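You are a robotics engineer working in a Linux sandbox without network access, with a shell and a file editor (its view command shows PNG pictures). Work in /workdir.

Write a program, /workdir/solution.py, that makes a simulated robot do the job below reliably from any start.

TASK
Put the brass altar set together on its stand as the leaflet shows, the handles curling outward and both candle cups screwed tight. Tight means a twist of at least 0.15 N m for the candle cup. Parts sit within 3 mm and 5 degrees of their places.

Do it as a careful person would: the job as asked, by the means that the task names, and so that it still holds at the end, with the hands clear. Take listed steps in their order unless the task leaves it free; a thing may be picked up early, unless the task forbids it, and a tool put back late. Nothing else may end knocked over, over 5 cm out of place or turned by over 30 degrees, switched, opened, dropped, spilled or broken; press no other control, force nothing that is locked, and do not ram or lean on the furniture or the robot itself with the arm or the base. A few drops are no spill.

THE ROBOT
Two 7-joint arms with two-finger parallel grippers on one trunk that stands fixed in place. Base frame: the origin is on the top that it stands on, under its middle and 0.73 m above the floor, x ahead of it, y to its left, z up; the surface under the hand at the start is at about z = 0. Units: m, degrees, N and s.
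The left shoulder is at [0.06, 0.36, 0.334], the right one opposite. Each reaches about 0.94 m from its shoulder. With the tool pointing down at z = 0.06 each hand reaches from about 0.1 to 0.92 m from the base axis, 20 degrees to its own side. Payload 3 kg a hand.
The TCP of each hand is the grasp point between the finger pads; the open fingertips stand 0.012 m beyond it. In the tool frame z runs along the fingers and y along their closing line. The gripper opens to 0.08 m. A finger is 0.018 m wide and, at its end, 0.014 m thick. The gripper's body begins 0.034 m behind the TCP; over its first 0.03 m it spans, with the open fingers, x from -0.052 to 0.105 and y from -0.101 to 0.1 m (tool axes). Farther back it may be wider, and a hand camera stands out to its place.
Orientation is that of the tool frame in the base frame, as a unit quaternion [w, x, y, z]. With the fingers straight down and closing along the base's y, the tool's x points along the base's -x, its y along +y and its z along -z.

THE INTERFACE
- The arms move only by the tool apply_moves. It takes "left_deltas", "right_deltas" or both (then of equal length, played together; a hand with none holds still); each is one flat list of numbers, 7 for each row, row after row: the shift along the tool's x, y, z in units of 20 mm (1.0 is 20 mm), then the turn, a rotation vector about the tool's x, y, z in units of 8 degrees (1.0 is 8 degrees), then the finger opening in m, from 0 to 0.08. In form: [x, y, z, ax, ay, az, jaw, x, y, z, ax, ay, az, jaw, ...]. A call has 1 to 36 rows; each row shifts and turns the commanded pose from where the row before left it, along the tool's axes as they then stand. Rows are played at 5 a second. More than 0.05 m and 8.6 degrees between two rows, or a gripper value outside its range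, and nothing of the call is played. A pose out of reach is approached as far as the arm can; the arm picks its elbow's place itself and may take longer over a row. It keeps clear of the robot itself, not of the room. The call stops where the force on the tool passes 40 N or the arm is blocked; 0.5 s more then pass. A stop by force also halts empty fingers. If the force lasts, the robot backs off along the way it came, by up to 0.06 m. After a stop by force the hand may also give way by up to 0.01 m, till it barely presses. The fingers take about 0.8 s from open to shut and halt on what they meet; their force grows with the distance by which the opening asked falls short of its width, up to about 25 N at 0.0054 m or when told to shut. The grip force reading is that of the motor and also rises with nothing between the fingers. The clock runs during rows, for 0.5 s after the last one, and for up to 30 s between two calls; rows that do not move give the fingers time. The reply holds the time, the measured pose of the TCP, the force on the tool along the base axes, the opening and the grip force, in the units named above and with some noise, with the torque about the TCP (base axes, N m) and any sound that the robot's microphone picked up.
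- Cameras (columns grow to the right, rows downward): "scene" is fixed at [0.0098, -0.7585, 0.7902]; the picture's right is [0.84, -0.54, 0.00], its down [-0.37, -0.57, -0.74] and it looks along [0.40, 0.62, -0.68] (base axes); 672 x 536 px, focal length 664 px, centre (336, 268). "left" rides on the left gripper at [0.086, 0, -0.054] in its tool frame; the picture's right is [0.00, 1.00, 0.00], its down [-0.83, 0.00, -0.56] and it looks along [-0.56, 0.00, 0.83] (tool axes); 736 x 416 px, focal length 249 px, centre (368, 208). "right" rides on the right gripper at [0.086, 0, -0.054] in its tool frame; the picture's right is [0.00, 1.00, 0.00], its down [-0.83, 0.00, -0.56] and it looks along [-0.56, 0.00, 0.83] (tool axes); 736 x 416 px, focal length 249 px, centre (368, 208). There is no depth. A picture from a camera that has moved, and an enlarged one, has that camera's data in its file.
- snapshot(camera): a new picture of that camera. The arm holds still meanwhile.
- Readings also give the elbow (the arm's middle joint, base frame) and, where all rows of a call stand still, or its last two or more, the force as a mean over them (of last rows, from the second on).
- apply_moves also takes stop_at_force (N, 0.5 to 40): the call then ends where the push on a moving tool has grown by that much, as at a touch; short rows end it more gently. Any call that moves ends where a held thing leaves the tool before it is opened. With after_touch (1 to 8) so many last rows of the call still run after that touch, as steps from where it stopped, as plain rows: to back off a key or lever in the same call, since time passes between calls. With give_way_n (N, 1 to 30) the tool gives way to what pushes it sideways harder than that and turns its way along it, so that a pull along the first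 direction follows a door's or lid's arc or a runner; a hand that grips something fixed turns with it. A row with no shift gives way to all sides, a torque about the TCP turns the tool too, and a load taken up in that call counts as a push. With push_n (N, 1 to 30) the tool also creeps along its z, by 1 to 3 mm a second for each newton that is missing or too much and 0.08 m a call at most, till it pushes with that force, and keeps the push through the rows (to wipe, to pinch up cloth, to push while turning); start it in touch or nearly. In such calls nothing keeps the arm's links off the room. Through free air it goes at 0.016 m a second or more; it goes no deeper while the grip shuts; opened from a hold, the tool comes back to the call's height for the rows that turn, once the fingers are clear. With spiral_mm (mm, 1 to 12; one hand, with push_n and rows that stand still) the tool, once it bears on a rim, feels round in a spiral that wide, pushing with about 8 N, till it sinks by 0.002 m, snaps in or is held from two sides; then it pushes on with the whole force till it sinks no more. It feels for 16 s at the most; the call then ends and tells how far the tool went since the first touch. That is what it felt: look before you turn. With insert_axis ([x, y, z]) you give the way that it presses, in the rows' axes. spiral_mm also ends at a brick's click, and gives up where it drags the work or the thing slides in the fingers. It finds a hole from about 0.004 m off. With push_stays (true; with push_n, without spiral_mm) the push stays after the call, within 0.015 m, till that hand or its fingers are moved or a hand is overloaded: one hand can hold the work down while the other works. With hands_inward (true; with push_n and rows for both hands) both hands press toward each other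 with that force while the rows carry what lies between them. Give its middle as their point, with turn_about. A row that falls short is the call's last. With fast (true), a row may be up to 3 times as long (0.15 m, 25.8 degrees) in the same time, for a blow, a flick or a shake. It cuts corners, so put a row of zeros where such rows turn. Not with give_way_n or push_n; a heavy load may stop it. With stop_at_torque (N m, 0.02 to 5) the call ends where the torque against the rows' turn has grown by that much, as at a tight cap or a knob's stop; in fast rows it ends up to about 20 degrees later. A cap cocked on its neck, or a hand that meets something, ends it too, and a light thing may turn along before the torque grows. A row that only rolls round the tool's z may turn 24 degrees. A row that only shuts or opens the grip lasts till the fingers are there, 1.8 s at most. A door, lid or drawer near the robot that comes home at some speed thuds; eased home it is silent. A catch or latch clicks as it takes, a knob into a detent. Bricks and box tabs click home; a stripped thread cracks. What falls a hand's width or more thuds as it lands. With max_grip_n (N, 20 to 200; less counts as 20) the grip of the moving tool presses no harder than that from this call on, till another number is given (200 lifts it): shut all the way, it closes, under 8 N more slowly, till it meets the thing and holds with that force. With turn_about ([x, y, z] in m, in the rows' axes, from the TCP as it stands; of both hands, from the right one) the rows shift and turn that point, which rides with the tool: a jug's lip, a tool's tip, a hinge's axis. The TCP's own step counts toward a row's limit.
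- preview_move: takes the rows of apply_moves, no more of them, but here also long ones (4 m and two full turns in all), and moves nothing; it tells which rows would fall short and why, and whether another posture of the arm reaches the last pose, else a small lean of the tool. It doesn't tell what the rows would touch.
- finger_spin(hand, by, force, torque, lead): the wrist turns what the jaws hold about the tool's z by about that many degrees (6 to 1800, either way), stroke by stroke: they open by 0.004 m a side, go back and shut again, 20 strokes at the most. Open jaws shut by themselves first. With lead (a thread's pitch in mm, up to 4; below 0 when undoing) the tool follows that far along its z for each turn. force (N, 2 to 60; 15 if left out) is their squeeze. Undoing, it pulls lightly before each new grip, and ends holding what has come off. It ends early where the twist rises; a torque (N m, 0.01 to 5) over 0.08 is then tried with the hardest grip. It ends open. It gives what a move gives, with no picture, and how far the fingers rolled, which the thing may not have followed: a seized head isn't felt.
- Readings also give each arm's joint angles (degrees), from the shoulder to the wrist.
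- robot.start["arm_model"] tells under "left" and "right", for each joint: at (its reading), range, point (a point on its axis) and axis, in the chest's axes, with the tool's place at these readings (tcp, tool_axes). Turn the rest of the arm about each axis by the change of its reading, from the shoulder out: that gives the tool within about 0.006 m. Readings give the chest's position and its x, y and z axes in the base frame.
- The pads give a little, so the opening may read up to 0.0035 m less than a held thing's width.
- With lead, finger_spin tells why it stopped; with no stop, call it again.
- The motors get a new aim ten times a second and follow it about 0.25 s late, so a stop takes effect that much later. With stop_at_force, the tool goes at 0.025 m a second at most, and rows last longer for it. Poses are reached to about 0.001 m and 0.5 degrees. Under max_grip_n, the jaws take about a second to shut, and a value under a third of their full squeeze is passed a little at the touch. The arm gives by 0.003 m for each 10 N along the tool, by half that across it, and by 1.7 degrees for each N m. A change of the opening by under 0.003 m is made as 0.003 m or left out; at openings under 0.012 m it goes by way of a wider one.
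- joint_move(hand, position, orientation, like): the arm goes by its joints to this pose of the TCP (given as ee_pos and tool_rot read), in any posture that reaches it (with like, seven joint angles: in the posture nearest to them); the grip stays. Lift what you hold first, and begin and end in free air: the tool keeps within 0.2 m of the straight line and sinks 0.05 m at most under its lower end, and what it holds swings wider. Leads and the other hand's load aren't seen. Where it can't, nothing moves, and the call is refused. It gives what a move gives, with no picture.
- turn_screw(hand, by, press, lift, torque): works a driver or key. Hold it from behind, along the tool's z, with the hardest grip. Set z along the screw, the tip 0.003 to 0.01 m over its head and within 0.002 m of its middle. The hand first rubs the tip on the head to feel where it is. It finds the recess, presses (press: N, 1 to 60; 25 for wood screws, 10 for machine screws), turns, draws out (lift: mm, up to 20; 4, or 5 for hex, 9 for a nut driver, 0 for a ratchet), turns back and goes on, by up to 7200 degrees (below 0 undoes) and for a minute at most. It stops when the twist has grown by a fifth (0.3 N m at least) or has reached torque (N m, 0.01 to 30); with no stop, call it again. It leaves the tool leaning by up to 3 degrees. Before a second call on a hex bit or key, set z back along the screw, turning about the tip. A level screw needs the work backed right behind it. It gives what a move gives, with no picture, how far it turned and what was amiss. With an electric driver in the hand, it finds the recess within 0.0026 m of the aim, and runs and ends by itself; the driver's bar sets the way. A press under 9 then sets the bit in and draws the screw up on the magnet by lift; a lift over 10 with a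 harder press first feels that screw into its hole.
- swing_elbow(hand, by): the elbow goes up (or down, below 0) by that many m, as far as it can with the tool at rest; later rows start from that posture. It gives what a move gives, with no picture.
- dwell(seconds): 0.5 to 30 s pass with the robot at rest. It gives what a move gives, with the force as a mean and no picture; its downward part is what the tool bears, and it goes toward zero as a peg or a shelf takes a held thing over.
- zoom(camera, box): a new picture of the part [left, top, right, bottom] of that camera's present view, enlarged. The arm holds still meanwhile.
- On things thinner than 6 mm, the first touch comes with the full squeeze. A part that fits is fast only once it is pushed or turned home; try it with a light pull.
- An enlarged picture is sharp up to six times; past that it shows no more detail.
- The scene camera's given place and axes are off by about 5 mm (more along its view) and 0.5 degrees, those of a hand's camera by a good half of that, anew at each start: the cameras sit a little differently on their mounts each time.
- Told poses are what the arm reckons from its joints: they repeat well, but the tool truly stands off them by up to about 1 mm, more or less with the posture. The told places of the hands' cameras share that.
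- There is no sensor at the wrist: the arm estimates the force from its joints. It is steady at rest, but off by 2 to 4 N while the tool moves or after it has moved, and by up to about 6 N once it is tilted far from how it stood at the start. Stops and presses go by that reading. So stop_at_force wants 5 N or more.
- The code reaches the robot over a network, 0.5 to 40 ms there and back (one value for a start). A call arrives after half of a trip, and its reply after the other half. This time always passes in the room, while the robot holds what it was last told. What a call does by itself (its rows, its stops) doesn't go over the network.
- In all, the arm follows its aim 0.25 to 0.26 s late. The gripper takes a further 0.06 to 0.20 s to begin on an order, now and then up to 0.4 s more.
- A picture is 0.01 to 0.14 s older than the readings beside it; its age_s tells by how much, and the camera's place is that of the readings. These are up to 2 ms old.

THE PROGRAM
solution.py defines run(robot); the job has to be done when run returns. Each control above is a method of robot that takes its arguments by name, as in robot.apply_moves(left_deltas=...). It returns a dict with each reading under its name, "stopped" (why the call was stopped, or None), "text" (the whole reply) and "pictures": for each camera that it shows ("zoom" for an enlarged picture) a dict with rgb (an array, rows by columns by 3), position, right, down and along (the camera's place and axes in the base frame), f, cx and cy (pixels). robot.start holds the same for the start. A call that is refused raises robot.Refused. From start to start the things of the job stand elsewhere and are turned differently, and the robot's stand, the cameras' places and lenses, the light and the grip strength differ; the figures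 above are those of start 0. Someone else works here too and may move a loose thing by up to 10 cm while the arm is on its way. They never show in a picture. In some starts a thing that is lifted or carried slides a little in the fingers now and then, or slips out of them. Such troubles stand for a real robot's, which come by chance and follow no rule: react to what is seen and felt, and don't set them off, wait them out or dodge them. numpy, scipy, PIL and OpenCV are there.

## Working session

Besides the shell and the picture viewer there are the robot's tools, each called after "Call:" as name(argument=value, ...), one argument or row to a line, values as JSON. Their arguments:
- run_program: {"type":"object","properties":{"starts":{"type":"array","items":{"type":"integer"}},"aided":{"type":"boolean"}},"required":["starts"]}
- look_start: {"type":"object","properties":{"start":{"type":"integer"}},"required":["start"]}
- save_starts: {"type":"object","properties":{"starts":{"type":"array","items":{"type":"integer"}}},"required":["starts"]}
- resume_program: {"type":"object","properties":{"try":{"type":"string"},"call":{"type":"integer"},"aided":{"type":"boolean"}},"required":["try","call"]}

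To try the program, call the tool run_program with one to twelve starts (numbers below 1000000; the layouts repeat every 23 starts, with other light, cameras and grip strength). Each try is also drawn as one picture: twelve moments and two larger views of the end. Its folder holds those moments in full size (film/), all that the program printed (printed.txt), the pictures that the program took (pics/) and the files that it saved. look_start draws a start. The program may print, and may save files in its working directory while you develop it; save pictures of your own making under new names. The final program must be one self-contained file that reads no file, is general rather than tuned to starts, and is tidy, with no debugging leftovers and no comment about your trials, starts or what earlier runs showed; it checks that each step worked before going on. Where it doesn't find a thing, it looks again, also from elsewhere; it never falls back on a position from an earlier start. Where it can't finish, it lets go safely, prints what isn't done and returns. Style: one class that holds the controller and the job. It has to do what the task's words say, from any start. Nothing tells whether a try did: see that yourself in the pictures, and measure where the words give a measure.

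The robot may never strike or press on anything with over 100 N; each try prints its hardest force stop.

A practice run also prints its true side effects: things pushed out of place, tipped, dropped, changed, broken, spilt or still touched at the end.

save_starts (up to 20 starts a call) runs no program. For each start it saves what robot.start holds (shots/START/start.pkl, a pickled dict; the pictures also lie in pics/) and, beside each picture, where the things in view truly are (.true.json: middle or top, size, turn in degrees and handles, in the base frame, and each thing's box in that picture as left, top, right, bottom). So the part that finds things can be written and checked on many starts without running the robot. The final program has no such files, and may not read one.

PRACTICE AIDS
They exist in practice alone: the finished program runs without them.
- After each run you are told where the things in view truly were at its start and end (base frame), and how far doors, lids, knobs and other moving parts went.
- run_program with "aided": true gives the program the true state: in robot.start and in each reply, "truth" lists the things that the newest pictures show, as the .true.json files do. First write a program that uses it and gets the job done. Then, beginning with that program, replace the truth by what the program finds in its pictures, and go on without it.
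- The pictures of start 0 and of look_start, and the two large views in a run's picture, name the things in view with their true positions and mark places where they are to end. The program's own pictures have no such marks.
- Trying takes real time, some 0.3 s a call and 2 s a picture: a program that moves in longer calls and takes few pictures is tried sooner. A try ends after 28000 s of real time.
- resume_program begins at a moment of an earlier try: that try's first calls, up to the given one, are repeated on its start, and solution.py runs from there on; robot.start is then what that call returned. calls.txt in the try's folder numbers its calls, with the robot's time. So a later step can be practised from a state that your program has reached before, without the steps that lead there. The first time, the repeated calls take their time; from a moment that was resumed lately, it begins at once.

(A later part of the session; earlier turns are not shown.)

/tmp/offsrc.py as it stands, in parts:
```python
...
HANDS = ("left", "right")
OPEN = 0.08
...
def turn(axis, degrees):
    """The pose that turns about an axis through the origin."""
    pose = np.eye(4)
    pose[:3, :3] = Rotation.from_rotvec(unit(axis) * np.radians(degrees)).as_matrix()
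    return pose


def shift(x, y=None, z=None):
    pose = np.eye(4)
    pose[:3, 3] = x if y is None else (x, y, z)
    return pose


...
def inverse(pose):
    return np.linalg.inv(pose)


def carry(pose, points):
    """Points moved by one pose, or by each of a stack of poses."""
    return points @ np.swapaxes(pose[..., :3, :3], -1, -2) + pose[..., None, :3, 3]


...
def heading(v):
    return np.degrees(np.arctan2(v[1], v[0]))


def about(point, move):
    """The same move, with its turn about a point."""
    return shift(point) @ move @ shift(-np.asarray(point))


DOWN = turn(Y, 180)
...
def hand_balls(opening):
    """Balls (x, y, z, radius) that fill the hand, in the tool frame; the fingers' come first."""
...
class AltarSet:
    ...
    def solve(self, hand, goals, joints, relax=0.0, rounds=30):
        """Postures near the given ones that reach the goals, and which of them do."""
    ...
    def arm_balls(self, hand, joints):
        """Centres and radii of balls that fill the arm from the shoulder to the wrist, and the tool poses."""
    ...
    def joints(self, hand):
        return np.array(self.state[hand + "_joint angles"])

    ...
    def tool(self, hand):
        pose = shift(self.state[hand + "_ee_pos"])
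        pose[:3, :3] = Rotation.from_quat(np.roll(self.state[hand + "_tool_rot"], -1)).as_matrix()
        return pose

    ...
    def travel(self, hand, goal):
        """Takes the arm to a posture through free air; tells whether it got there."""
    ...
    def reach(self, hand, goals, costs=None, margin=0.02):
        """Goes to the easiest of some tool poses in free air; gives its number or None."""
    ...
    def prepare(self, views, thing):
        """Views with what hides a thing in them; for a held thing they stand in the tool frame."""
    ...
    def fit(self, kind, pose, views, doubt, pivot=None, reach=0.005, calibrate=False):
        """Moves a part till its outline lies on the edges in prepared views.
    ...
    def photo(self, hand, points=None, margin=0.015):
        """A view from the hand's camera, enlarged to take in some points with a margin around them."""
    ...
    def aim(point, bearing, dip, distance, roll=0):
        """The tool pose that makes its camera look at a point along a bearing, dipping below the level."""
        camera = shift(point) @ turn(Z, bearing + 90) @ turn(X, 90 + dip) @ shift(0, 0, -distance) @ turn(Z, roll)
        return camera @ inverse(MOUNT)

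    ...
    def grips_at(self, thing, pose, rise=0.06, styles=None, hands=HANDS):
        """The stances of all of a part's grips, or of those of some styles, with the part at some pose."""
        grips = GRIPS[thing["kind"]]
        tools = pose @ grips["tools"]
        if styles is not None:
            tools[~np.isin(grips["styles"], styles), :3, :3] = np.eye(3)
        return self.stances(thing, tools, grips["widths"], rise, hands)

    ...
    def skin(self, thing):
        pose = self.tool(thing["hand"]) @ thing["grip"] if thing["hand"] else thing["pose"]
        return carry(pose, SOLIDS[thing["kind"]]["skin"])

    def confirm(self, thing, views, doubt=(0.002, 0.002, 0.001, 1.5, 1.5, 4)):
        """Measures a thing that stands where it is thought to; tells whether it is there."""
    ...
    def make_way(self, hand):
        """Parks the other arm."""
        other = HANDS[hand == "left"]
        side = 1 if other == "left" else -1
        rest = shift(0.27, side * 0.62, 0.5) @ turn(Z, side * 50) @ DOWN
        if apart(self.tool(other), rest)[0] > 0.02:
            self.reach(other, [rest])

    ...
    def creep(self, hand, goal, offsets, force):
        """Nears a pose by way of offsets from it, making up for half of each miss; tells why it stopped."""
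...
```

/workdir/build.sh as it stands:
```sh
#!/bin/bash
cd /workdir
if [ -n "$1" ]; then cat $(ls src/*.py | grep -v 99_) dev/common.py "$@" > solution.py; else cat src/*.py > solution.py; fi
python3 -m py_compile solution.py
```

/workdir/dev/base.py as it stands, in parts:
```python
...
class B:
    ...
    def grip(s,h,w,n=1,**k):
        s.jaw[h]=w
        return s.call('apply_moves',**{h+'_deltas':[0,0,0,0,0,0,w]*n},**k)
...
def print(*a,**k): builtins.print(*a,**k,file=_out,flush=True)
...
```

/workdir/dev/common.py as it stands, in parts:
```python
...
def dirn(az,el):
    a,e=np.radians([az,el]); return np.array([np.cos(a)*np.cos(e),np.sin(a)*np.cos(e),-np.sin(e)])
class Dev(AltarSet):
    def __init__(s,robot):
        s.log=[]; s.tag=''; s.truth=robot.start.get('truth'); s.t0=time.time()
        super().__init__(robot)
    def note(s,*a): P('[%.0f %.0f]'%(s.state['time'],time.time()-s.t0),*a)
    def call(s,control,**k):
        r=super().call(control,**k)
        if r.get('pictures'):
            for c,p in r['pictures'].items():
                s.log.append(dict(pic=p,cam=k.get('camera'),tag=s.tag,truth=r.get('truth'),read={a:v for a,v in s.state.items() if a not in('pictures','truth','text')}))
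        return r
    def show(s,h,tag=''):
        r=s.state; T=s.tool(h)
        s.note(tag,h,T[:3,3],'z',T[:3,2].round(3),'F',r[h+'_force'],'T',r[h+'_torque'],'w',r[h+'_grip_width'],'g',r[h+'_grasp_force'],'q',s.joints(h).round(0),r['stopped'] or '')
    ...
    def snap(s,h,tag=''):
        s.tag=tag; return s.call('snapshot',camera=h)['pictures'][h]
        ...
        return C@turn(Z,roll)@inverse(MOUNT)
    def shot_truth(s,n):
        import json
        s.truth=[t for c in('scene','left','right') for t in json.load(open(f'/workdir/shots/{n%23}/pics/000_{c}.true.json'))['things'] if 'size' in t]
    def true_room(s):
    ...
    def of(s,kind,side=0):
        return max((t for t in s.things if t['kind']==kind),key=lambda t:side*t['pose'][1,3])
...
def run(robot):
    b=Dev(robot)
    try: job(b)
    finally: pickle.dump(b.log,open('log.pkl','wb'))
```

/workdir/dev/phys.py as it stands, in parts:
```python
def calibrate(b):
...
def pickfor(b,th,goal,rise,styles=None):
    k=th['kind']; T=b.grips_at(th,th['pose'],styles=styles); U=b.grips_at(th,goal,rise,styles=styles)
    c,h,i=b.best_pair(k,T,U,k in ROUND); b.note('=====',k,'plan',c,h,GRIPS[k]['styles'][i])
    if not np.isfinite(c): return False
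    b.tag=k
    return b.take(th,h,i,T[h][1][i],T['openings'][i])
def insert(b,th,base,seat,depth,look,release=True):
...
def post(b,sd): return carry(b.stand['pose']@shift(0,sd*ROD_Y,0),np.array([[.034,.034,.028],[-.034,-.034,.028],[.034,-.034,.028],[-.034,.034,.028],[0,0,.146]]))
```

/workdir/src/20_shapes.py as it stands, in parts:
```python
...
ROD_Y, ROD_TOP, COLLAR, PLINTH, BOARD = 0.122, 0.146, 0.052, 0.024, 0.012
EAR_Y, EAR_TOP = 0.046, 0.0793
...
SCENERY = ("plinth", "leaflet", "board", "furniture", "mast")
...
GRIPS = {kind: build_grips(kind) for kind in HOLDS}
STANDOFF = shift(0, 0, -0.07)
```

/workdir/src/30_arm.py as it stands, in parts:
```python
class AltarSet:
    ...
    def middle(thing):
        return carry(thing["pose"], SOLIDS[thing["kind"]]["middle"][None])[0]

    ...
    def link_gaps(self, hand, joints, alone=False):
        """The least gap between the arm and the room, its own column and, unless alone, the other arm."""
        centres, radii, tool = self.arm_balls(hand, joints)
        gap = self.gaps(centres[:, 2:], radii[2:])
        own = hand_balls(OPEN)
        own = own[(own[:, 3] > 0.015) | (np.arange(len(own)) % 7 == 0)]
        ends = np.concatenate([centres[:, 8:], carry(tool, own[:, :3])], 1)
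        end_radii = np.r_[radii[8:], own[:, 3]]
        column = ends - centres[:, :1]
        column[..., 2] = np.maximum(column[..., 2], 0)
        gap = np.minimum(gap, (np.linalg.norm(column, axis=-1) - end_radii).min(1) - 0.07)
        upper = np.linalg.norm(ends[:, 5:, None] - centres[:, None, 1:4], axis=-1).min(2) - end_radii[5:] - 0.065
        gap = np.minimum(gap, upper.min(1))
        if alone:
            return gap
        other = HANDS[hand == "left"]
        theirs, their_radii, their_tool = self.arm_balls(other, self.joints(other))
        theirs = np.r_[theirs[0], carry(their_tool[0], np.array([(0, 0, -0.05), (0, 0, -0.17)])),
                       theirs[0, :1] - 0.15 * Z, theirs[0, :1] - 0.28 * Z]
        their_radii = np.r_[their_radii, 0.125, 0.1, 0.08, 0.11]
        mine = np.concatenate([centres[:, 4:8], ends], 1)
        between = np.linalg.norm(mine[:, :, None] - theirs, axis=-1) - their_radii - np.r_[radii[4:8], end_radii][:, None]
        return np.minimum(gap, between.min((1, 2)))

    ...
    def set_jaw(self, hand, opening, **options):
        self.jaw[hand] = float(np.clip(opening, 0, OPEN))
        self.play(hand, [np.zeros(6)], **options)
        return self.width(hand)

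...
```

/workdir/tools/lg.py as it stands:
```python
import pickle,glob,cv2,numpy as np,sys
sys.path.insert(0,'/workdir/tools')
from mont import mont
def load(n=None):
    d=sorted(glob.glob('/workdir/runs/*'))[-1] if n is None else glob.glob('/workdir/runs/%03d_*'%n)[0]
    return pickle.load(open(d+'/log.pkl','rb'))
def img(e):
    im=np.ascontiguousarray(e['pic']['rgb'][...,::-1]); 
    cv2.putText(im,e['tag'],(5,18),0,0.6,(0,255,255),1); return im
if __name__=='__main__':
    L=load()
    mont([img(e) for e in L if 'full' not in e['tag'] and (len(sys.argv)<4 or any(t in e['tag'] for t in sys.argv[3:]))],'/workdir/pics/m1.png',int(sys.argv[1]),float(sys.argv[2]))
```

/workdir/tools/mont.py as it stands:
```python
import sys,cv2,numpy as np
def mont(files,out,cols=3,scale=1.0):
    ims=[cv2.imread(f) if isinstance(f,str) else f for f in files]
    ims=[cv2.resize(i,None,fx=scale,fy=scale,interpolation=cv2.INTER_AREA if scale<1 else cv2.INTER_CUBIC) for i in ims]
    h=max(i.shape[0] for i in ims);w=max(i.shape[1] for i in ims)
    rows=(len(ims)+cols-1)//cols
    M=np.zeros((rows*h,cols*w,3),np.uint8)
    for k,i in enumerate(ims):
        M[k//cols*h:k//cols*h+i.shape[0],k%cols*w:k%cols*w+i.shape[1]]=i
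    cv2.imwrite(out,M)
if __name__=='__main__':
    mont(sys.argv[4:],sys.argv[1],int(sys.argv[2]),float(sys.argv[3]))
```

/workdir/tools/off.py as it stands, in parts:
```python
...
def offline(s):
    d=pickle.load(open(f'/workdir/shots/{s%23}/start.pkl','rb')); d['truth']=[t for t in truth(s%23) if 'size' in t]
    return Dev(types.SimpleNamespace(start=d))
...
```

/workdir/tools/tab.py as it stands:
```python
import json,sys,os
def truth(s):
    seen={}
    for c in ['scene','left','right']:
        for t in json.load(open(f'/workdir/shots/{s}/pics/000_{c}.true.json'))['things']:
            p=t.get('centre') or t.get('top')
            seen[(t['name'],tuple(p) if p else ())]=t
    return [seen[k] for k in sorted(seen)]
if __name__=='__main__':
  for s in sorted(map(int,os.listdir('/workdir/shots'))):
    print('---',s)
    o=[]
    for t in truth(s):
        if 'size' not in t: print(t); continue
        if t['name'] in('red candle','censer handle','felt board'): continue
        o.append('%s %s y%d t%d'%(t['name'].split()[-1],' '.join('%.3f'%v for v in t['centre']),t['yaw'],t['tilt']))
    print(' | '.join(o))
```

```bash
cd /workdir && cat > dev/e13.py <<'EOF'
import re
def rows_of(a,p,n):
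    m=inverse(a)@p; spin=Rotation.from_matrix(m[:3,:3]).as_rotvec()
    return [float(v) for i in range(n) for v in (*(Rotation.from_rotvec(-spin*i/n).apply(m[:3,3])/n/.02),*(np.degrees(spin)/n/8),.08)]
def job(b):
    b.shot_truth(2); b.true_room(); h='right'; b.make_way(h); D=[]
    base=np.array([.06,.36,0])
    b.things=[t for t in b.things if t['kind'] in SCENERY]
    for az in (-10,-45):
      for hd in range(0,360,45):
        T=shift(base+dirn(az,0)*.40+[0,0,.3])@turn(Z,hd)@DOWN
        if b.reach(h,[T]) is None: b.note('no reach',az,hd); continue
        T=b.tool(h)
        for z in (.03,.13,.23):
            A=shift(0,0,z-.3)@T; B=shift(-dirn(az,0)*.3)@A
            t=b.robot.preview_move(right_deltas=rows_of(T,A,6)+rows_of(A,B,30))['text']
            m=re.search(r'\(row (\d+): ([^;]*); short by ([\d.]+)',t)
            if not m: b.note(az,hd,z,t[:100]); continue
            r=int(m[1]); lim=shift(-dirn(az,0)*(.01*(r-6)-float(m[3])))@A
            q=b.solve(h,lim[None],[b.joints(h)])[0][0]
            D.append((az,hd,z,m[2],lim,q,b.joints('left')))
            b.note(az,hd,z,m[2],'r=%.3f'%np.linalg.norm((lim[:3,3]-base)[:2]),q.round(0))
    pickle.dump(D,open('lim.pkl','wb'))
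EOF
./build.sh dev/e13.py
```

```text
(no output)
```

Call:
resume_program(
  try="013_start2",
  call=165,
)

```text
start 2: the program ran to its end; ended at 266 s after 68 calls; force stops 0; side effects: none; picture: runs/015_start2/film.png
truly, at the start (base frame, m): brass censer middle [0.47, 0.395, 0.064], turned -90.0 degrees; censer handle middle [0.45, 0.077, 0.049], turned 90.0 degrees; censer handle middle [0.45, -0.087, 0.049], turned -90.0 degrees; censer lid middle [0.324, -0.409, 0.04], turned 94.0 degrees; candlestick stem middle [0.297, 0.39, 0.045], turned 129.0 degrees; drip pan middle [0.25, 0.284, 0.021], turned 105.0 degrees; red candle middle [0.45, 0.155, 0.05], turned -90.0 degrees; candlestick stem middle [0.483, -0.232, 0.045], turned -15.0 degrees; drip pan middle [0.407, -0.402, 0.021], turned 98.0 degrees; red candle middle [0.45, -0.165, 0.05], turned -90.0 degrees; candle cup middle [0.387, 0.412, 0.026], turned -170.0 degrees; candle cup middle [0.39, -0.254, 0.026], turned 43.0 degrees; altar set leaflet middle [0.64, -0.005, 0.133], turned -90.0 degrees; felt board middle [0.375, -0.005, 0.014], turned -90.0 degrees; rosewood stand middle [0.335, -0.005, 0.085], turned -90.0 degrees
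truly, at the end (base frame, m): brass censer middle [0.336, -0.005, 0.081], turned -90.0 degrees; censer handle middle [0.336, 0.048, 0.13], turned 91.0 degrees; censer handle middle [0.336, -0.057, 0.13], turned -91.0 degrees; censer lid middle [0.336, -0.006, 0.152], turned 31.0 degrees; candlestick stem middle [0.297, 0.39, 0.045], turned 129.0 degrees; drip pan middle [0.25, 0.284, 0.021], turned 105.0 degrees; red candle middle [0.45, 0.155, 0.05], turned -90.0 degrees; candlestick stem middle [0.483, -0.232, 0.045], turned -15.0 degrees; drip pan middle [0.407, -0.402, 0.021], turned 98.0 degrees; red candle middle [0.45, -0.165, 0.05], turned -90.0 degrees; candle cup middle [0.387, 0.408, 0.026], turned -80.0 degrees; candle cup middle [0.392, -0.257, 0.026], turned -47.0 degrees; rosewood stand middle [0.335, -0.005, 0.085], turned -90.0 degrees; felt board middle [0.375, -0.005, 0.014], turned -90.0 degrees; herb spinner crank middle [0.503, 0.735, 0.248], turned to -0.0 degrees (shut 0.0, open 360.0); altar set leaflet middle [0.64, -0.005, 0.133], turned -90.0 degrees
truly, parts that move: herb spinner crank turns from 0 (shut) to 360 (open) degrees: -0 at the start, -0 to -0 on the way, -0 at the end
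```

```bash
cd /workdir && cat $(ls -d runs/* | tail -1)/out.txt | cut -c1-130
```

```text
[221 4] -10 0 0.03 the arm would meet the robot's body r=0.214 [ 66.  54.   9.  83. -11.  44.  79.]
[221 4] -10 0 0.13 the arm would meet the other arm r=0.210 [65. 43. 11. 86. -9. 52. 78.]
[221 4] -10 0 0.23 the arm would meet the other arm r=0.220 [64. 36. 12. 83. -8. 62. 77.]
[223 6] -10 45 0.03 the arm would meet the other arm r=0.196 [ 65.  53.  11.  84. -13.  44.  36.]
[223 6] -10 45 0.13 the arm would meet the other arm r=0.209 [ 63.  43.  13.  86. -11.  52.  34.]
[223 7] -10 45 0.23 the arm would meet the other arm r=0.189 [ 63.  35.  15.  84. -10.  62.  35.]
[225 8] -10 90 0.03 the arm would meet the robot's body r=0.206 [ 63.  54.  13.  83. -15.  44.  -9.]
[225 9] -10 90 0.13 the arm would meet the other arm r=0.210 [ 61.  44.  15.  86. -13.  52. -10.]
[225 9] -10 90 0.23 the arm would meet the other arm r=0.236 [ 59.  37.  16.  82. -11.  63. -13.]
[227 10] -10 135 0.03 the arm would meet the other arm r=0.150 [ 67.  53.  13.  85. -15.  44. -49.]
[227 11] -10 135 0.13 the arm would meet the other arm r=0.210 [ 61.  44.  15.  86. -13.  53. -55.]
[227 11] -10 135 0.23 the arm would meet the other arm r=0.200 [ 61.  36.  17.  83. -11.  62. -55.]
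[229 12] -10 180 0.03 the arm would meet the robot's body r=0.156 [ 67.  53.  13.  85. -15.  44. -95.]
[229 13] -10 180 0.13 the arm would meet the other arm r=0.210 [  62.   44.   14.   86.  -12.   52. -100.]
[229 13] -10 180 0.23 the arm would meet the other arm r=0.170 [ 64.  35.  16.  84. -11.  62. -98.]
[231 14] -10 225 0.03 the arm would meet the other arm r=0.189 [  65.   53.   12.   84.  -14.   44. -143.]
[231 15] -10 225 0.13 the arm would meet the other arm r=0.210 [  62.   43.   14.   86.  -12.   52. -145.]
[231 15] -10 225 0.23 the arm would meet the other arm r=0.189 [  63.   36.   16.   84.  -10.   62. -145.]
[233 16] -10 270 0.03 the arm would meet the robot's body r=0.205 [  55.   56.   23.   83.  -27.   47. -182.]
[233 17] -10 270 0.13 the arm would meet the other arm r=0.210 [  52.   46.   27.   85.  -24.   54. -184.]
[233 17] -10 270 0.23 the arm would meet the other arm r=0.220 [  50.   39.   30.   82.  -20.   64. -187.]
[243 23] -10 315 0.03 the arm would meet the other arm r=0.220 [ 82.  54. -11.  83.  13.  44. 110.]
[243 23] -10 315 0.13 the arm would meet the other arm r=0.280 [ 78.  46. -14.  82.  12.  54. 106.]
[243 23] -10 315 0.23 the arm would meet the other arm r=0.240 [ 82.  37. -15.  82.  10.  63. 111.]
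[248 26] -45 0 0.03 the arm would meet the other arm r=0.176 [ 81.  38.  -3. 113.   4.  29.  76.]
[248 26] -45 0 0.13 the arm would meet the other arm r=0.200 [ 79.  24.  -3. 118.   2.  38.  75.]
[248 27] -45 0 0.23 the arm would meet the other arm r=0.205 [ 79.  14.  -3. 116.   1.  50.  75.]
[250 28] -45 45 0.03 the arm would meet the robot's body r=0.209 [ 79.  36.  -3. 117.   4.  27.  27.]
[250 28] -45 45 0.13 the arm would meet the other arm r=0.199 [ 79.  24.  -2. 117.   2.  38.  30.]
[250 29] -45 45 0.23 the arm would meet the other arm r=0.259 [ 76.  10.  -5. 122.   1.  48.  25.]
[252 30] -45 90 0.03 the arm would meet the other arm r=0.176 [ 80.  38.  -2. 112.   2.  29. -13.]
[252 31] -45 90 0.13 the arm would meet the other arm r=0.200 [ 78.  24.  -2. 118.   1.  38. -15.]
[252 31] -45 90 0.23 the arm would meet the other arm r=0.210 [ 77.  14.  -2. 116.   0.  50. -15.]
[254 32] -45 135 0.03 the arm would meet the other arm r=0.175 [ 80.  38.  -2. 112.   2.  29. -58.]
[254 33] -45 135 0.13 the arm would meet the other arm r=0.199 [ 78.  24.  -2. 117.   1.  38. -60.]
[254 33] -45 135 0.23 the arm would meet the other arm r=0.200 [ 77.  15.  -1. 115.   0.  50. -59.]
[256 34] -45 180 0.03 the arm would meet the other arm r=0.179 [  79.   38.   -1.  113.    2.   29. -103.]
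[256 35] -45 180 0.13 the arm would meet the other arm r=0.199 [  77.   24.   -1.  117.    1.   38. -104.]
[256 35] -45 180 0.23 the arm would meet the other arm r=0.225 [  76.   13.   -2.  118.    1.   49. -106.]
[257 37] -45 225 0.03 the arm would meet the robot's body r=0.206 [  78.   36.   -2.  116.    3.   28. -151.]
[257 37] -45 225 0.13 the arm would meet the other arm r=0.199 [  77.   24.   -1.  117.    1.   38. -149.]
[257 37] -45 225 0.23 the arm would meet the other arm r=0.246 [  74.   11.   -2.  120.    1.   49. -153.]
[257 37] no reach -45 270
[266 43] -45 315 0.03 the arm would meet the robot's body r=0.215 [ 79.  36.  -3. 117.   4.  27. 117.]
[266 43] -45 315 0.13 the arm would meet the other arm r=0.200 [ 84.  25.  -8. 117.   5.  38. 117.]
[266 43] -45 315 0.23 the arm would meet the other arm r=0.245 [ 67.  11.   5. 120.  -2.  49. 117.]
```

```bash
cd /workdir && cat > /tmp/t10.py <<'EOF'
exec(open('/workdir/tools/off.py').read())
b=offline(2)
D=pickle.load(open('/workdir/runs/015_start2/lim.pkl','rb'))
D.append((0,0,0,'x',None,np.array([62,58.3,17,55,-15,68.5,-183]),np.array([-52,-40,0,131,0,89,-1.])))
for az,hd,z,why,lim,q,ql in D:
    c,r,tool=b.arm_balls('right',q); own=hand_balls(OPEN)
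    H=carry(tool[0],own[:,:3]); 
    base=np.array([.06,.36,.334])
    def g(c,r):
        d=c-base; col=np.linalg.norm(d[:,:2],axis=1)-r
        sh=np.linalg.norm(d,axis=1)-r
        return col.min(),sh.min()
    print(az,hd,z,why[19:],'hand col %.3f sh %.3f'%g(H,own[:,3]),' arm col %.3f sh %.3f'%g(c[0],r))
EOF
python3 /tmp/t10.py
```

```text
-10 0 0.03 the robot's body hand col 0.104 sh 0.171  arm col 0.112 sh 0.138
-10 0 0.13 the other arm hand col 0.100 sh 0.155  arm col 0.108 sh 0.108
-10 0 0.23 the other arm hand col 0.110 sh 0.116  arm col 0.113 sh 0.141
-10 45 0.03 the other arm hand col 0.111 sh 0.155  arm col 0.102 sh 0.130
-10 45 0.13 the other arm hand col 0.123 sh 0.145  arm col 0.110 sh 0.110
-10 45 0.23 the other arm hand col 0.104 sh 0.105  arm col 0.094 sh 0.126
-10 90 0.03 the robot's body hand col 0.102 sh 0.164  arm col 0.111 sh 0.137
-10 90 0.13 the other arm hand col 0.106 sh 0.134  arm col 0.112 sh 0.112
-10 90 0.23 the other arm hand col 0.132 sh 0.132  arm col 0.129 sh 0.155
-10 135 0.03 the other arm hand col 0.090 sh 0.112  arm col 0.076 sh 0.107
-10 135 0.13 the other arm hand col 0.147 sh 0.155  arm col 0.112 sh 0.112
-10 135 0.23 the other arm hand col 0.137 sh 0.138  arm col 0.103 sh 0.133
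-10 180 0.03 the robot's body hand col 0.100 sh 0.118  arm col 0.078 sh 0.110
-10 180 0.13 the other arm hand col 0.154 sh 0.155  arm col 0.111 sh 0.111
-10 180 0.23 the other arm hand col 0.114 sh 0.117  arm col 0.083 sh 0.116
-10 225 0.03 the other arm hand col 0.103 sh 0.147  arm col 0.098 sh 0.126
-10 225 0.13 the other arm hand col 0.123 sh 0.150  arm col 0.111 sh 0.111
-10 225 0.23 the other arm hand col 0.103 sh 0.104  arm col 0.095 sh 0.126
-10 270 0.03 the robot's body hand col 0.098 sh 0.163  arm col 0.122 sh 0.146
-10 270 0.13 the other arm hand col 0.103 sh 0.133  arm col 0.123 sh 0.123
-10 270 0.23 the other arm hand col 0.113 sh 0.113  arm col 0.126 sh 0.153
-10 315 0.03 the other arm hand col 0.135 sh 0.177  arm col 0.093 sh 0.122
-10 315 0.13 the other arm hand col 0.192 sh 0.225  arm col 0.142 sh 0.142
-10 315 0.23 the other arm hand col 0.154 sh 0.158  arm col 0.112 sh 0.140
-45 0 0.03 the other arm hand col 0.103 sh 0.136  arm col 0.141 sh 0.164
-45 0 0.13 the other arm hand col 0.125 sh 0.144  arm col 0.160 sh 0.160
-45 0 0.23 the other arm hand col 0.130 sh 0.131  arm col 0.165 sh 0.187
-45 45 0.03 the robot's body hand col 0.103 sh 0.167  arm col 0.163 sh 0.183
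-45 45 0.13 the other arm hand col 0.093 sh 0.123  arm col 0.159 sh 0.159
-45 45 0.23 the other arm hand col 0.153 sh 0.154  arm col 0.204 sh 0.223
-45 90 0.03 the other arm hand col 0.103 sh 0.135  arm col 0.141 sh 0.164
-45 90 0.13 the other arm hand col 0.125 sh 0.144  arm col 0.160 sh 0.160
-45 90 0.23 the other arm hand col 0.135 sh 0.135  arm col 0.168 sh 0.190
-45 135 0.03 the other arm hand col 0.118 sh 0.135  arm col 0.141 sh 0.164
-45 135 0.13 the other arm hand col 0.142 sh 0.145  arm col 0.159 sh 0.159
-45 135 0.23 the other arm hand col 0.143 sh 0.148  arm col 0.161 sh 0.184
-45 180 0.03 the other arm hand col 0.106 sh 0.139  arm col 0.144 sh 0.166
-45 180 0.13 the other arm hand col 0.125 sh 0.145  arm col 0.159 sh 0.159
-45 180 0.23 the other arm hand col 0.149 sh 0.150  arm col 0.179 sh 0.200
-45 225 0.03 the robot's body hand col 0.097 sh 0.164  arm col 0.163 sh 0.183
-45 225 0.13 the other arm hand col 0.090 sh 0.122  arm col 0.160 sh 0.160
-45 225 0.23 the other arm hand col 0.137 sh 0.137  arm col 0.194 sh 0.215
-45 315 0.03 the robot's body hand col 0.103 sh 0.172  arm col 0.167 sh 0.187
-45 315 0.13 the other arm hand col 0.088 sh 0.145  arm col 0.155 sh 0.155
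-45 315 0.23 the other arm hand col 0.133 sh 0.138  arm col 0.196 sh 0.216
0 0 0  hand col 0.149 sh 0.160  arm col 0.119 sh 0.122
```

```bash
cd /workdir && python3 - <<'EOF'
s=open('src/30_arm.py').read()
old=s[s.index("        column = ends - centres[:, :1]"):s.index("        upper = np.linalg.norm(ends")]
new='''        other = HANDS[hand == "left"]
        mine, my_radii = np.concatenate([centres[:, 4:8], ends], 1), np.r_[radii[4:8], end_radii]
        for arm, balls, sizes, shoulder in ((hand, ends, end_radii, 0.1), (other, mine, my_radii, 0.15)):
            offset = balls - self.arms[arm]["points"][1]
            gap = np.minimum(gap, (np.linalg.norm(offset, axis=-1) - sizes).min(1) - shoulder)
            offset[..., 2] = np.maximum(offset[..., 2], 0)
            gap = np.minimum(gap, (np.linalg.norm(offset, axis=-1) - sizes).min(1) - 0.098)
'''
s=s.replace(old,new)
old=s[s.index('        other = HANDS[hand == "left"]\n        theirs,'):s.index("        return np.minimum(gap, between")]
new='''        theirs, their_radii, their_tool = self.arm_balls(other, self.joints(other))
        theirs = np.r_[theirs[0], carry(their_tool[0], np.array([(0, 0, -0.05), (0, 0, -0.17)]))]
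        their_radii = np.r_[their_radii, 0.125, 0.1] + 0.015
        between = np.linalg.norm(mine[:, :, None] - theirs, axis=-1) - their_radii - my_radii[:, None]
'''
s=s.replace(old,new)
s=s.replace('''"""The least gap between the arm and the room, its own column and, unless alone, the other arm."""''','''"""The least gap between the arm and the room, itself, both columns and, unless alone, the other arm."""''')
open('src/30_arm.py','w').write(s)
s=open('dev/common.py').read()
s=s.replace("""        s.log=[];""","""        s.snaps=[]; s.log=[];""")
s=s.replace("""        r=super().call(control,**k)
""","""        s.snaps.append((s.state['time'],pickle.dumps({a:v for a,v in vars(s).items() if a not in('robot','state','log','snaps','t0','truth','arms','survey')})))
        r=super().call(control,**k)
""")
s=s.replace("""    def shot_truth(s,n):""","""    def restore(s,n):
        import glob
        S=pickle.load(open(glob.glob('/workdir/runs/%03d_*'%n)[0]+'/snaps.pkl','rb'))
        t,d=[x for x in S if x[0]<=s.state['time']+.02][-1]
        vars(s).update(pickle.loads(d)); s.note('restored',t)
    def shot_truth(s,n):""")
s=s.replace("""    finally: pickle.dump(b.log,open('log.pkl','wb'))""","""    finally:
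        pickle.dump(b.log,open('log.pkl','wb'))
        b.call('dwell',seconds=.5); pickle.dump(b.snaps,open('snaps.pkl','wb'))""")
open('dev/common.py','w').write(s)
EOF
cat > dev/e14.py <<'EOF'
def job(b):
    b.shot_truth(2); b.true_room(); st=b.stand
    cen=b.of('censer'); cen['pose']=st['pose']@shift(0,0,.0168)
    for sd in (1,-1): b.of('handle',sd)['pose']=cen['pose']@turn(Z,90-90*sd)@shift(0,EAR_Y,.066)
    b.of('lid')['pose']=cen['pose']@shift(0,0,.0945)
    for k,z in (('stem',.052),('pan',.118)): b.of(k,-1)['pose']=st['pose']@shift(0,-ROD_Y,z)
    pan=b.of('pan',-1)
    for h in HANDS: b.set_jaw(h,OPEN)
    calibrate(b)
    th=b.of('cup',-1); h='right'; b.make_way(h); V=[]
    for az in (0,90):
        if b.reach(h,[b.aim(b.middle(th),az+d,60,.2,r) for d in (0,180,20,-20) for r in (0,180)]) is not None: b.tag='cup'; V.append(b.photo(h,b.skin(th)))
    F=[b.fit('cup',p,b.prepare(V,th),(.004,.004,.0005,3,3,10)) for p in (th['pose'],about(b.middle(th),turn(Z,180))@th['pose'])]
    b.note([(f['match'],f['count']) for f in F]); th['pose']=max(F,key=lambda f:f['match'])['pose']
    seat=shift(0,-ROD_Y,.136)
    if pickfor(b,th,st['pose']@seat,.04):
        insert(b,th,st,seat,.010,post(b,-1))
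    for az,el in ((0,30),(90,30),(0,80)):
        if b.reach(h,[b.aim(b.middle(th),az+d,el,.2,r) for d in (0,180,20,-20,160,200) for r in (0,180)]) is not None: b.tag='look'; b.photo(h,b.skin(th),.03)
EOF
./build.sh dev/phys.py dev/e14.py
```

```text
(no output)
```

Call:
resume_program(
  try="011_start2",
  call=217,
)

```text
start 2: the program crashed; ended at 309 s after 5 calls; force stops 0; side effects: none; picture: runs/016_start2/film.png
truly, at the start (base frame, m): brass censer middle [0.47, 0.395, 0.064], turned -90.0 degrees; censer handle middle [0.45, 0.077, 0.049], turned 90.0 degrees; censer handle middle [0.45, -0.087, 0.049], turned -90.0 degrees; censer lid middle [0.324, -0.409, 0.04], turned 94.0 degrees; candlestick stem middle [0.297, 0.39, 0.045], turned 129.0 degrees; drip pan middle [0.25, 0.284, 0.021], turned 105.0 degrees; red candle middle [0.45, 0.155, 0.05], turned -90.0 degrees; candlestick stem middle [0.483, -0.232, 0.045], turned -15.0 degrees; drip pan middle [0.407, -0.402, 0.021], turned 98.0 degrees; red candle middle [0.45, -0.165, 0.05], turned -90.0 degrees; candle cup middle [0.387, 0.412, 0.026], turned -170.0 degrees; candle cup middle [0.39, -0.254, 0.026], turned 43.0 degrees; altar set leaflet middle [0.64, -0.005, 0.133], turned -90.0 degrees; felt board middle [0.375, -0.005, 0.014], turned -90.0 degrees; rosewood stand middle [0.335, -0.005, 0.085], turned -90.0 degrees
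truly, at the end (base frame, m): brass censer middle [0.336, -0.005, 0.081], turned -90.0 degrees; censer handle middle [0.336, 0.048, 0.13], turned 91.0 degrees; censer handle middle [0.336, -0.057, 0.13], turned -91.0 degrees; censer lid middle [0.336, -0.006, 0.152], turned 31.0 degrees; candlestick stem middle [0.297, 0.39, 0.045], turned 129.0 degrees; drip pan middle [0.25, 0.284, 0.021], turned 105.0 degrees; red candle middle [0.45, 0.155, 0.05], turned -90.0 degrees; candlestick stem middle [0.335, -0.128, 0.097], turned -46.0 degrees; drip pan middle [0.335, -0.127, 0.139], turned 105.0 degrees; red candle middle [0.45, -0.165, 0.05], turned -90.0 degrees; candle cup middle [0.387, 0.408, 0.026], turned -80.0 degrees; candle cup middle [0.392, -0.257, 0.026], turned -47.0 degrees; rosewood stand middle [0.335, -0.005, 0.085], turned -90.0 degrees; felt board middle [0.375, -0.005, 0.014], turned -90.0 degrees; altar set leaflet middle [0.64, -0.005, 0.133], turned -90.0 degrees
truly, parts that move: herb spinner crank turns from 0 (shut) to 360 (open) degrees: -0 at the start, -0 to -0 on the way, -0 at the end
Traceback (most recent call last):
  File "solution.py", line 906, in run
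    try: job(b)
         ~~~^^^
  File "solution.py", line 954, in job
    calibrate(b)
    ~~~~~~~~~^^^
  File "solution.py", line 916, in calibrate
    b.tag='stand'; V.append(b.photo(h,b.skin(st)))
                            ~~~~~~~^^^^^^^^^^^^^^
  File "solution.py", line 659, in photo
    full = self.robot.start["pictures"][hand]
           ~~~~~~~~~~~~~~~~~~~~~~~~~~~~^^^^^^
KeyError: 'left'
```

```bash
cd /workdir && cat $(ls -d runs/* | tail -1)/out.txt | cut -c1-230; python3 tools/lg.py 3 0.6 cup look
```

```text
Traceback (most recent call last):
  File "/workdir/tools/lg.py", line 12, in <module>
    mont([img(e) for e in L if 'full' not in e['tag'] and (len(sys.argv)<4 or any(t in e['tag'] for t in sys.argv[3:]))],'/workdir/pics/m1.png',int(sys.argv[1]),float(sys.argv[2]))
    ~~~~^^^^^^^^^^^^^^^^^^^^^^^^^^^^^^^^^^^^^^^^^^^^^^^^^^^^^^^^^^^^^^^^^^^^^^^^^^^^^^^^^^^^^^^^^^^^^^^^^^^^^^^^^^^^^^^^^^^^^^^^^^^^^^^^^^^^^^^^^^^^^^^^^^^^^^^^^^^^^^^^^^^^^^^^^^^^
  File "/workdir/tools/mont.py", line 5, in mont
    h=max(i.shape[0] for i in ims);w=max(i.shape[1] for i in ims)
ValueError: max() iterable argument is empty
```

```bash
cd /workdir && python3 - <<'EOF'
s=open('dev/common.py').read()
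s=s.replace("""        super().__init__(robot)
""","""        pics=robot.start.setdefault('pictures',{})
        for h in HANDS:
            if h not in pics: pics[h]=robot.snapshot(camera=h)['pictures'][h]
        super().__init__(robot)
""")
open('dev/common.py','w').write(s)
EOF
./build.sh dev/phys.py dev/e14.py
```

```text
(no output)
```

Call:
resume_program(
  try="011_start2",
  call=217,
)

```text
start 2: the program ran to its end; ended at 431 s after 90 calls; force stops 0; side effects: none; picture: runs/017_start2/film.png
truly, at the start (base frame, m): brass censer middle [0.47, 0.395, 0.064], turned -90.0 degrees; censer handle middle [0.45, 0.077, 0.049], turned 90.0 degrees; censer handle middle [0.45, -0.087, 0.049], turned -90.0 degrees; censer lid middle [0.324, -0.409, 0.04], turned 94.0 degrees; candlestick stem middle [0.297, 0.39, 0.045], turned 129.0 degrees; drip pan middle [0.25, 0.284, 0.021], turned 105.0 degrees; red candle middle [0.45, 0.155, 0.05], turned -90.0 degrees; candlestick stem middle [0.483, -0.232, 0.045], turned -15.0 degrees; drip pan middle [0.407, -0.402, 0.021], turned 98.0 degrees; red candle middle [0.45, -0.165, 0.05], turned -90.0 degrees; candle cup middle [0.387, 0.412, 0.026], turned -170.0 degrees; candle cup middle [0.39, -0.254, 0.026], turned 43.0 degrees; altar set leaflet middle [0.64, -0.005, 0.133], turned -90.0 degrees; felt board middle [0.375, -0.005, 0.014], turned -90.0 degrees; rosewood stand middle [0.335, -0.005, 0.085], turned -90.0 degrees
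truly, at the end (base frame, m): brass censer middle [0.336, -0.005, 0.081], turned -90.0 degrees; censer handle middle [0.336, 0.047, 0.13], turned 91.0 degrees; censer handle middle [0.336, -0.057, 0.13], turned -91.0 degrees; censer lid middle [0.336, -0.006, 0.152], turned 30.0 degrees; candlestick stem middle [0.297, 0.39, 0.045], turned 129.0 degrees; drip pan middle [0.25, 0.284, 0.021], turned 105.0 degrees; red candle middle [0.45, 0.155, 0.05], turned -90.0 degrees; candlestick stem middle [0.335, -0.128, 0.097], turned -46.0 degrees; drip pan middle [0.335, -0.127, 0.139], turned 105.0 degrees; red candle middle [0.45, -0.165, 0.05], turned -90.0 degrees; candle cup middle [0.335, -0.127, 0.168], turned -15.0 degrees; rosewood stand middle [0.335, -0.005, 0.085], turned -90.0 degrees; felt board middle [0.375, -0.005, 0.014], turned -90.0 degrees; altar set leaflet middle [0.643, -0.006, 0.133], turned -89.0 degrees
```

```bash
cd /workdir && cat $(ls -d runs/* | tail -1)/out.txt | cut -c1-230; python3 tools/lg.py 3 0.6 cup look
```

```text
[336 26] calibrated left 0.9694117647058823 [ 0.3348 -0.0042  0.0114] [ 0.0751 -0.019  -1.5791]
[370 52] calibrated right 0.9328593996840442 [ 0.3346 -0.0061  0.0129] [-1.8647  0.656   1.2094]
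[380 59] [(np.float64(0.3167701863354037), 322), (np.float64(0.8805031446540881), 318)]
[380 61] ===== cup plan 1.7880297738052362 left -75
[394 71] confirm cup 0.90 155 [ 0.6463 -0.0849 -1.3666] 0.2
[401 76] at grip None [-0.4257 -0.0816  0.3824]
[402 79] shut left [ 0.386  -0.2623  0.0291] z [ 0.198  0.176 -0.964] F [-0.5, -2.2, 2.0] T [0.17, -0.05, 0.06] w 0.0267 g 25.3 q [ 58.  54.  10.  81. -29.  53. -55.] 
[404 82] lifted left [ 0.3861 -0.2624  0.0889] z [ 0.196  0.181 -0.964] F [0.6, -0.3, -0.5] T [-0.04, -0.05, -0.11] w 0.0267 g 24.9 q [ 57.  48.  11.  83. -28.  58. -57.] 
[404 82] in hand cup 0.90 97 [-0.251   0.1524  0.3288] [-0.0048 -0.3253  0.0118] w 0.0267
[410 92] in hand cup 0.85 86 [-0.1061 -0.0428  0.1552] [-0.0034 -0.1539 -0.0001] w 0.0267
[410 92] confirm stand 0.29 14 [-0.004   0.8302 -0.0018] 0.0
[412 95] above None [ 0.5331  0.2848 13.7061] ang 0.13
[412 95]  left [ 0.3388 -0.1274  0.1899] z [-0.965 -0.001 -0.261] F [1.4, -0.2, 0.7] T [-0.1, -0.51, -0.12] w 0.0267 g 24.4 q [  35.   47.   11.   84.   40.  108. -142.] 
[414 99] down stopped in row 5 (left hand): the force on the tool changed by as much as was asked; the commanded pose now lies on the row's line, as far along as the tool got [0.6331 0.8848 0.3061]
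[414 99]  left [ 0.3389 -0.1268  0.1765] z [-0.966  0.001 -0.258] F [-0.3, 5.1, 1.9] T [-0.08, -0.46, 0.15] w 0.0267 g 24.7 q [  35.   48.   11.   84.   40.  108. -142.] stopped in row 5 (left hand): the force on the tool changed 
[414 100] in hand cup 0.81 32 [-0.0025 -0.0188  0.0021] [-0.0013  0.0154 -0.0001] w 0.0267
[414 100] part in base [   0.4964 -121.0586  136.3283]
[417 105] confirm cup 1.00 102 [-0.0514 -0.3539  0.433 ] 0.2
[417 105] part in base [   0.5504 -120.7052  136.7615] lean 0.2
```

View /workdir/pics/m1.png

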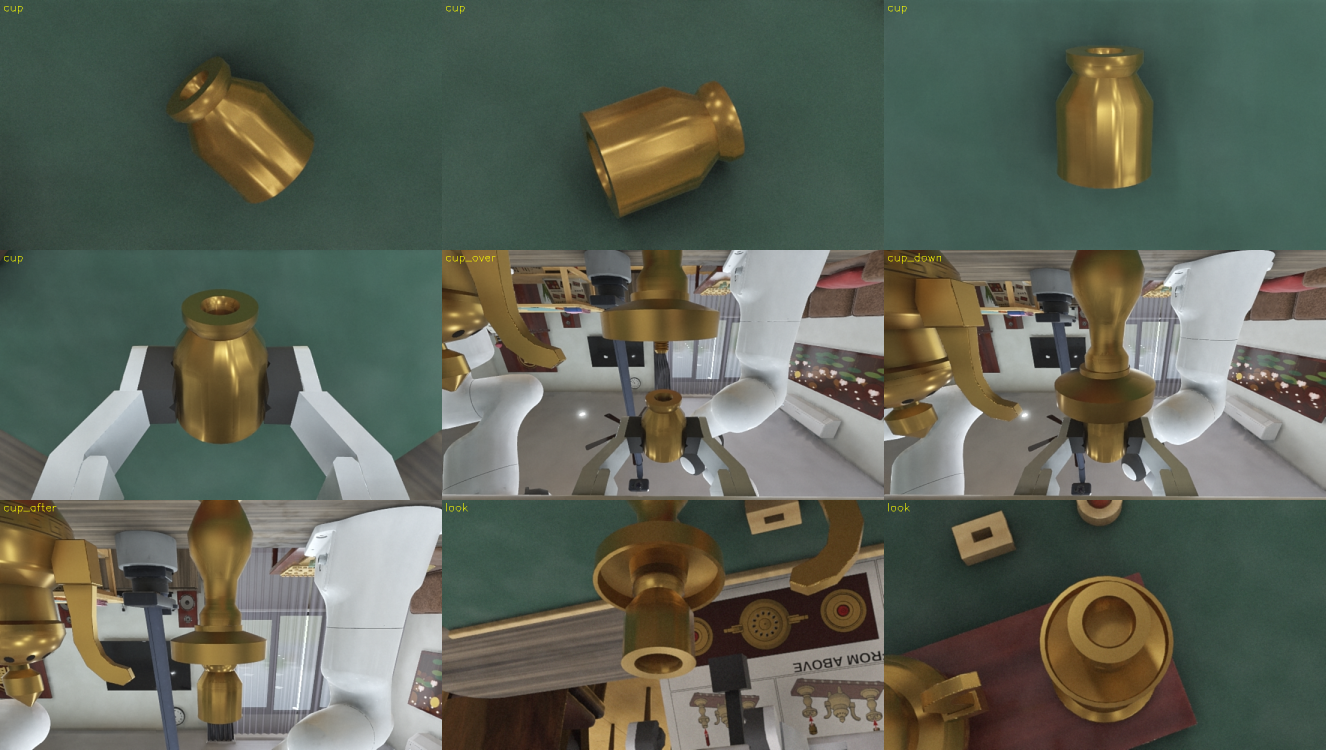

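View /workdir/runs/017_start2/film.png

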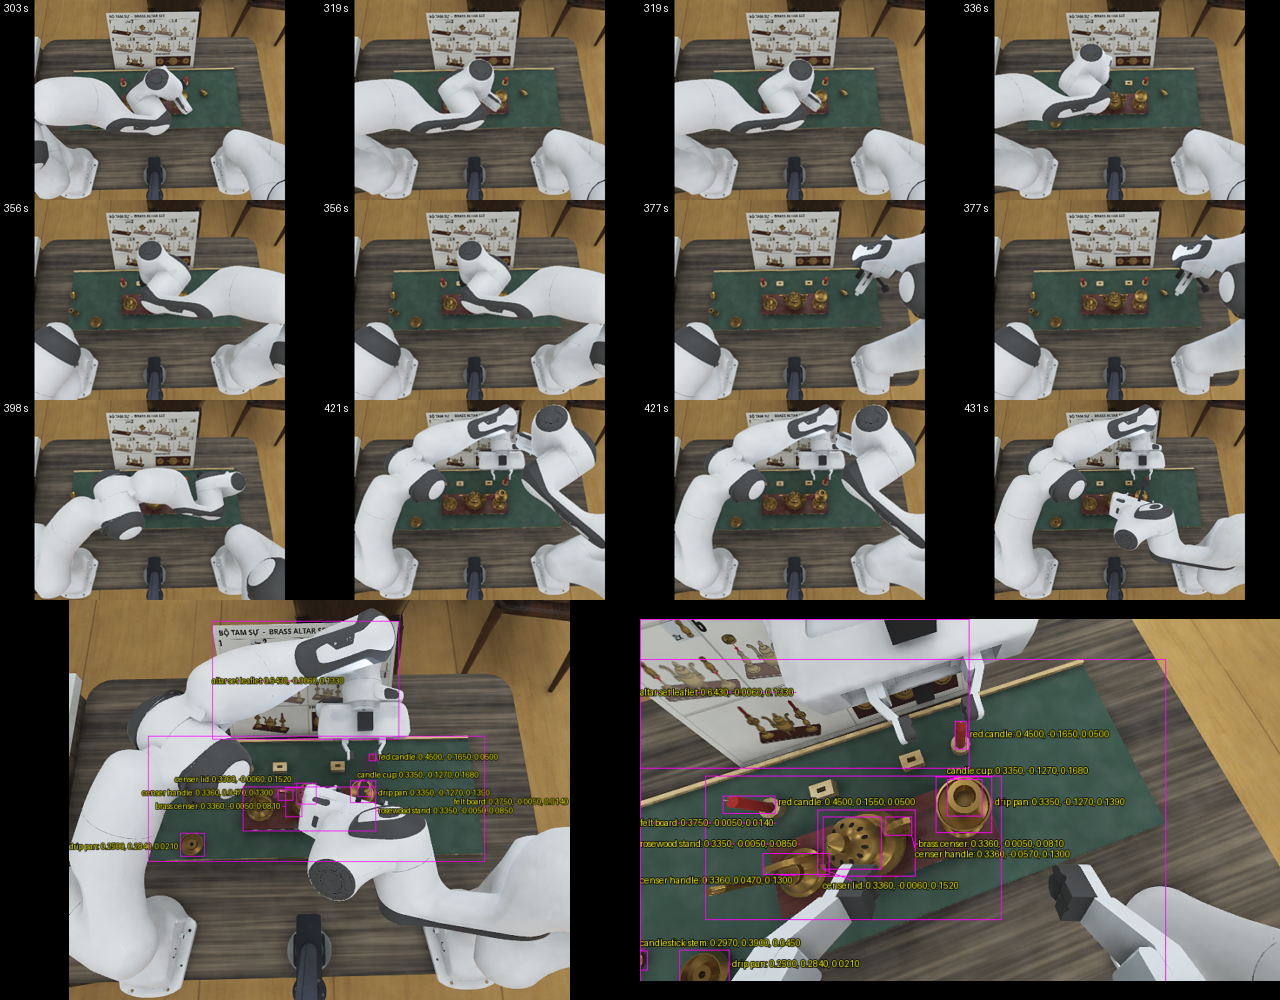

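```bash
cd /workdir && tail -1 runs/017_start2/calls.txt; cat > dev/e15.py <<'EOF'
def job(b):
    b.restore(17); st=b.stand; th=b.of('cup',-1); th['pose']=st['pose']@shift(0,-ROD_Y,.1365)
    h='right'
    P0=b.tool('left')[:3,3]+[.2,0,.05]
    for az,el in ((90,10),(45,30),(0,85)):
        if b.reach(h,[b.aim(P0,az+d,el,ds,r) for d in (0,15,-15) for r in (0,180) for ds in(.45,.4,.5)]) is not None: b.tag='arm'; b.photo(h)
    b.snap('scene','scene')
    b.make_way(h); b.tag='cup'
    if b.reach(h,[b.aim(b.middle(th),az,10,.2,r) for az in (60,90,120,150,30) for r in (0,180)]) is not None: b.tag='side'; b.confirm(th,[b.photo(h,b.skin(th),.02)])
    T=b.grips_at(th,th['pose'],styles=[0]); i=T[h][0].argmin(); grip=GRIPS['cup']['tools'][i]
    b.note(T[h][0][i])
    b.travel(h,b.solve(h,(th['pose']@grip@STANDOFF)[None],[T[h][1][i]])[0][0]); b.tag='cup'
    b.confirm(th,[b.photo(h,b.skin(th))])
    b.set_jaw(h,.04); goal=shift(th['pose'][:3,3])@turn(Z,heading(th['pose'][:3,0]))@grip
    b.creep(h,goal,STANDOFF[2,3]*goal[:3,2]*np.array([[.45],[.2],[0]]),12); b.show(h,'at')
    for k in range(4):
        r=b.call('finger_spin',hand=h,by=1800 if k else 360,force=15,torque=.3,lead=1.25); b.note(r['text'][:700]); b.show(h)
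        b.tag='spun'; b.confirm(th,[b.photo(h,b.skin(th))],(.002,.002,.004,1,1,1)); b.note((inverse(st['pose'])@th['pose'])[:3,3])
        if r['stopped']: break
EOF
./build.sh dev/phys.py dev/e15.py
```

```text
307 430.9 s dwell
```

Call:
resume_program(
  try="017_start2",
  call=307,
)

```text
start 2: the program ran to its end; ended at 460 s after 23 calls; force stops 0; side effects: none; picture: runs/018_start2/film.png
truly, at the start (base frame, m): brass censer middle [0.47, 0.395, 0.064], turned -90.0 degrees; censer handle middle [0.45, 0.077, 0.049], turned 90.0 degrees; censer handle middle [0.45, -0.087, 0.049], turned -90.0 degrees; censer lid middle [0.324, -0.409, 0.04], turned 94.0 degrees; candlestick stem middle [0.297, 0.39, 0.045], turned 129.0 degrees; drip pan middle [0.25, 0.284, 0.021], turned 105.0 degrees; red candle middle [0.45, 0.155, 0.05], turned -90.0 degrees; candlestick stem middle [0.483, -0.232, 0.045], turned -15.0 degrees; drip pan middle [0.407, -0.402, 0.021], turned 98.0 degrees; red candle middle [0.45, -0.165, 0.05], turned -90.0 degrees; candle cup middle [0.387, 0.412, 0.026], turned -170.0 degrees; candle cup middle [0.39, -0.254, 0.026], turned 43.0 degrees; altar set leaflet middle [0.64, -0.005, 0.133], turned -90.0 degrees; felt board middle [0.375, -0.005, 0.014], turned -90.0 degrees; rosewood stand middle [0.335, -0.005, 0.085], turned -90.0 degrees
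truly, at the end (base frame, m): brass censer middle [0.336, -0.005, 0.081], turned -90.0 degrees; censer handle middle [0.336, 0.047, 0.13], turned 91.0 degrees; censer handle middle [0.336, -0.057, 0.13], turned -91.0 degrees; censer lid middle [0.336, -0.006, 0.152], turned 30.0 degrees; drip pan middle [0.25, 0.284, 0.021], turned 105.0 degrees; candlestick stem middle [0.335, -0.128, 0.097], turned -46.0 degrees; drip pan middle [0.335, -0.127, 0.139], turned 105.0 degrees; candle cup middle [0.335, -0.127, 0.168], turned -15.0 degrees; rosewood stand middle [0.335, -0.005, 0.085], turned -90.0 degrees; felt board middle [0.375, -0.005, 0.014], turned -90.0 degrees; altar set leaflet middle [0.643, -0.006, 0.133], turned -89.0 degrees
```

```bash
cd /workdir && cat $(ls -d runs/* | tail -1)/out.txt | cut -c1-730; python3 tools/lg.py 3 0.6
```

```text
[431 1] restored 429.9
[442 15] 1.1531397602909628
[442 16] travel refused: it found no way there; nothing moved
[442 17] confirm cup 0.96 51 [-1.2771  0.3974  0.1933] 0.2
[456 23] at right [ 0.4641 -0.1277  0.4269] z [ 0.425  0.002 -0.905] F [0.8, 2.4, -0.6] T [-0.14, -0.01, -0.13] w 0.04 g 0.0 q [  21.  -29.   11.  140.  -10.   47. -143.] 
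[458 25] time: 458.4
left_ee_pos: [0.4058, -0.1279, 0.1953]
left_tool_rot: [0.002, 0.794, -0.002, -0.608]
left_force: [0.7, 1.8, -0.8]
left_mean force: [0.48, 1.93, -0.91]
left_torque: [-0.03, -0.27, 0.14]
left_grip_width: 0.0447
left_grasp_force: 0.0
left_joint angles: [32.0, 57.2, 12.1, 64.6, 38.0, 117.3, -137.3]
left_elbow: [0.313, 0.181, 0.438]
right_ee_pos: [0.4642, -0.1277, 0.4268]
right_tool_rot: [-0.001, 0.976, 0.001, 0.218]
right_force: [0.7, 2.4, -0.4]
right_mean force: [0.71, 2.46, -0.47]
right_torque: [-0.14, 0.0, -0.12]
right_grip_width: 0.0
right_grasp_force: 17.5
right_joint angles: [21.0, -29.1, 11.2, 140.4, -10.2, 46.9, -142.7]
right_elbow: [-0.023, -0.375, 0.6499]
chest position: [-
[458 25]  right [ 0.4642 -0.1277  0.4268] z [ 0.425  0.002 -0.905] F [0.7, 2.4, -0.4] T [-0.14, 0.0, -0.12] w 0.0 g 17.5 q [  21.  -29.   11.  140.  -10.   47. -143.] the jaws are shut, and hold nothing
[458 25] confirm cup 0.00 0 [ 0. -0. -0.] 0.0
[458 25] [-0.0013 -0.1216  0.1367]
```

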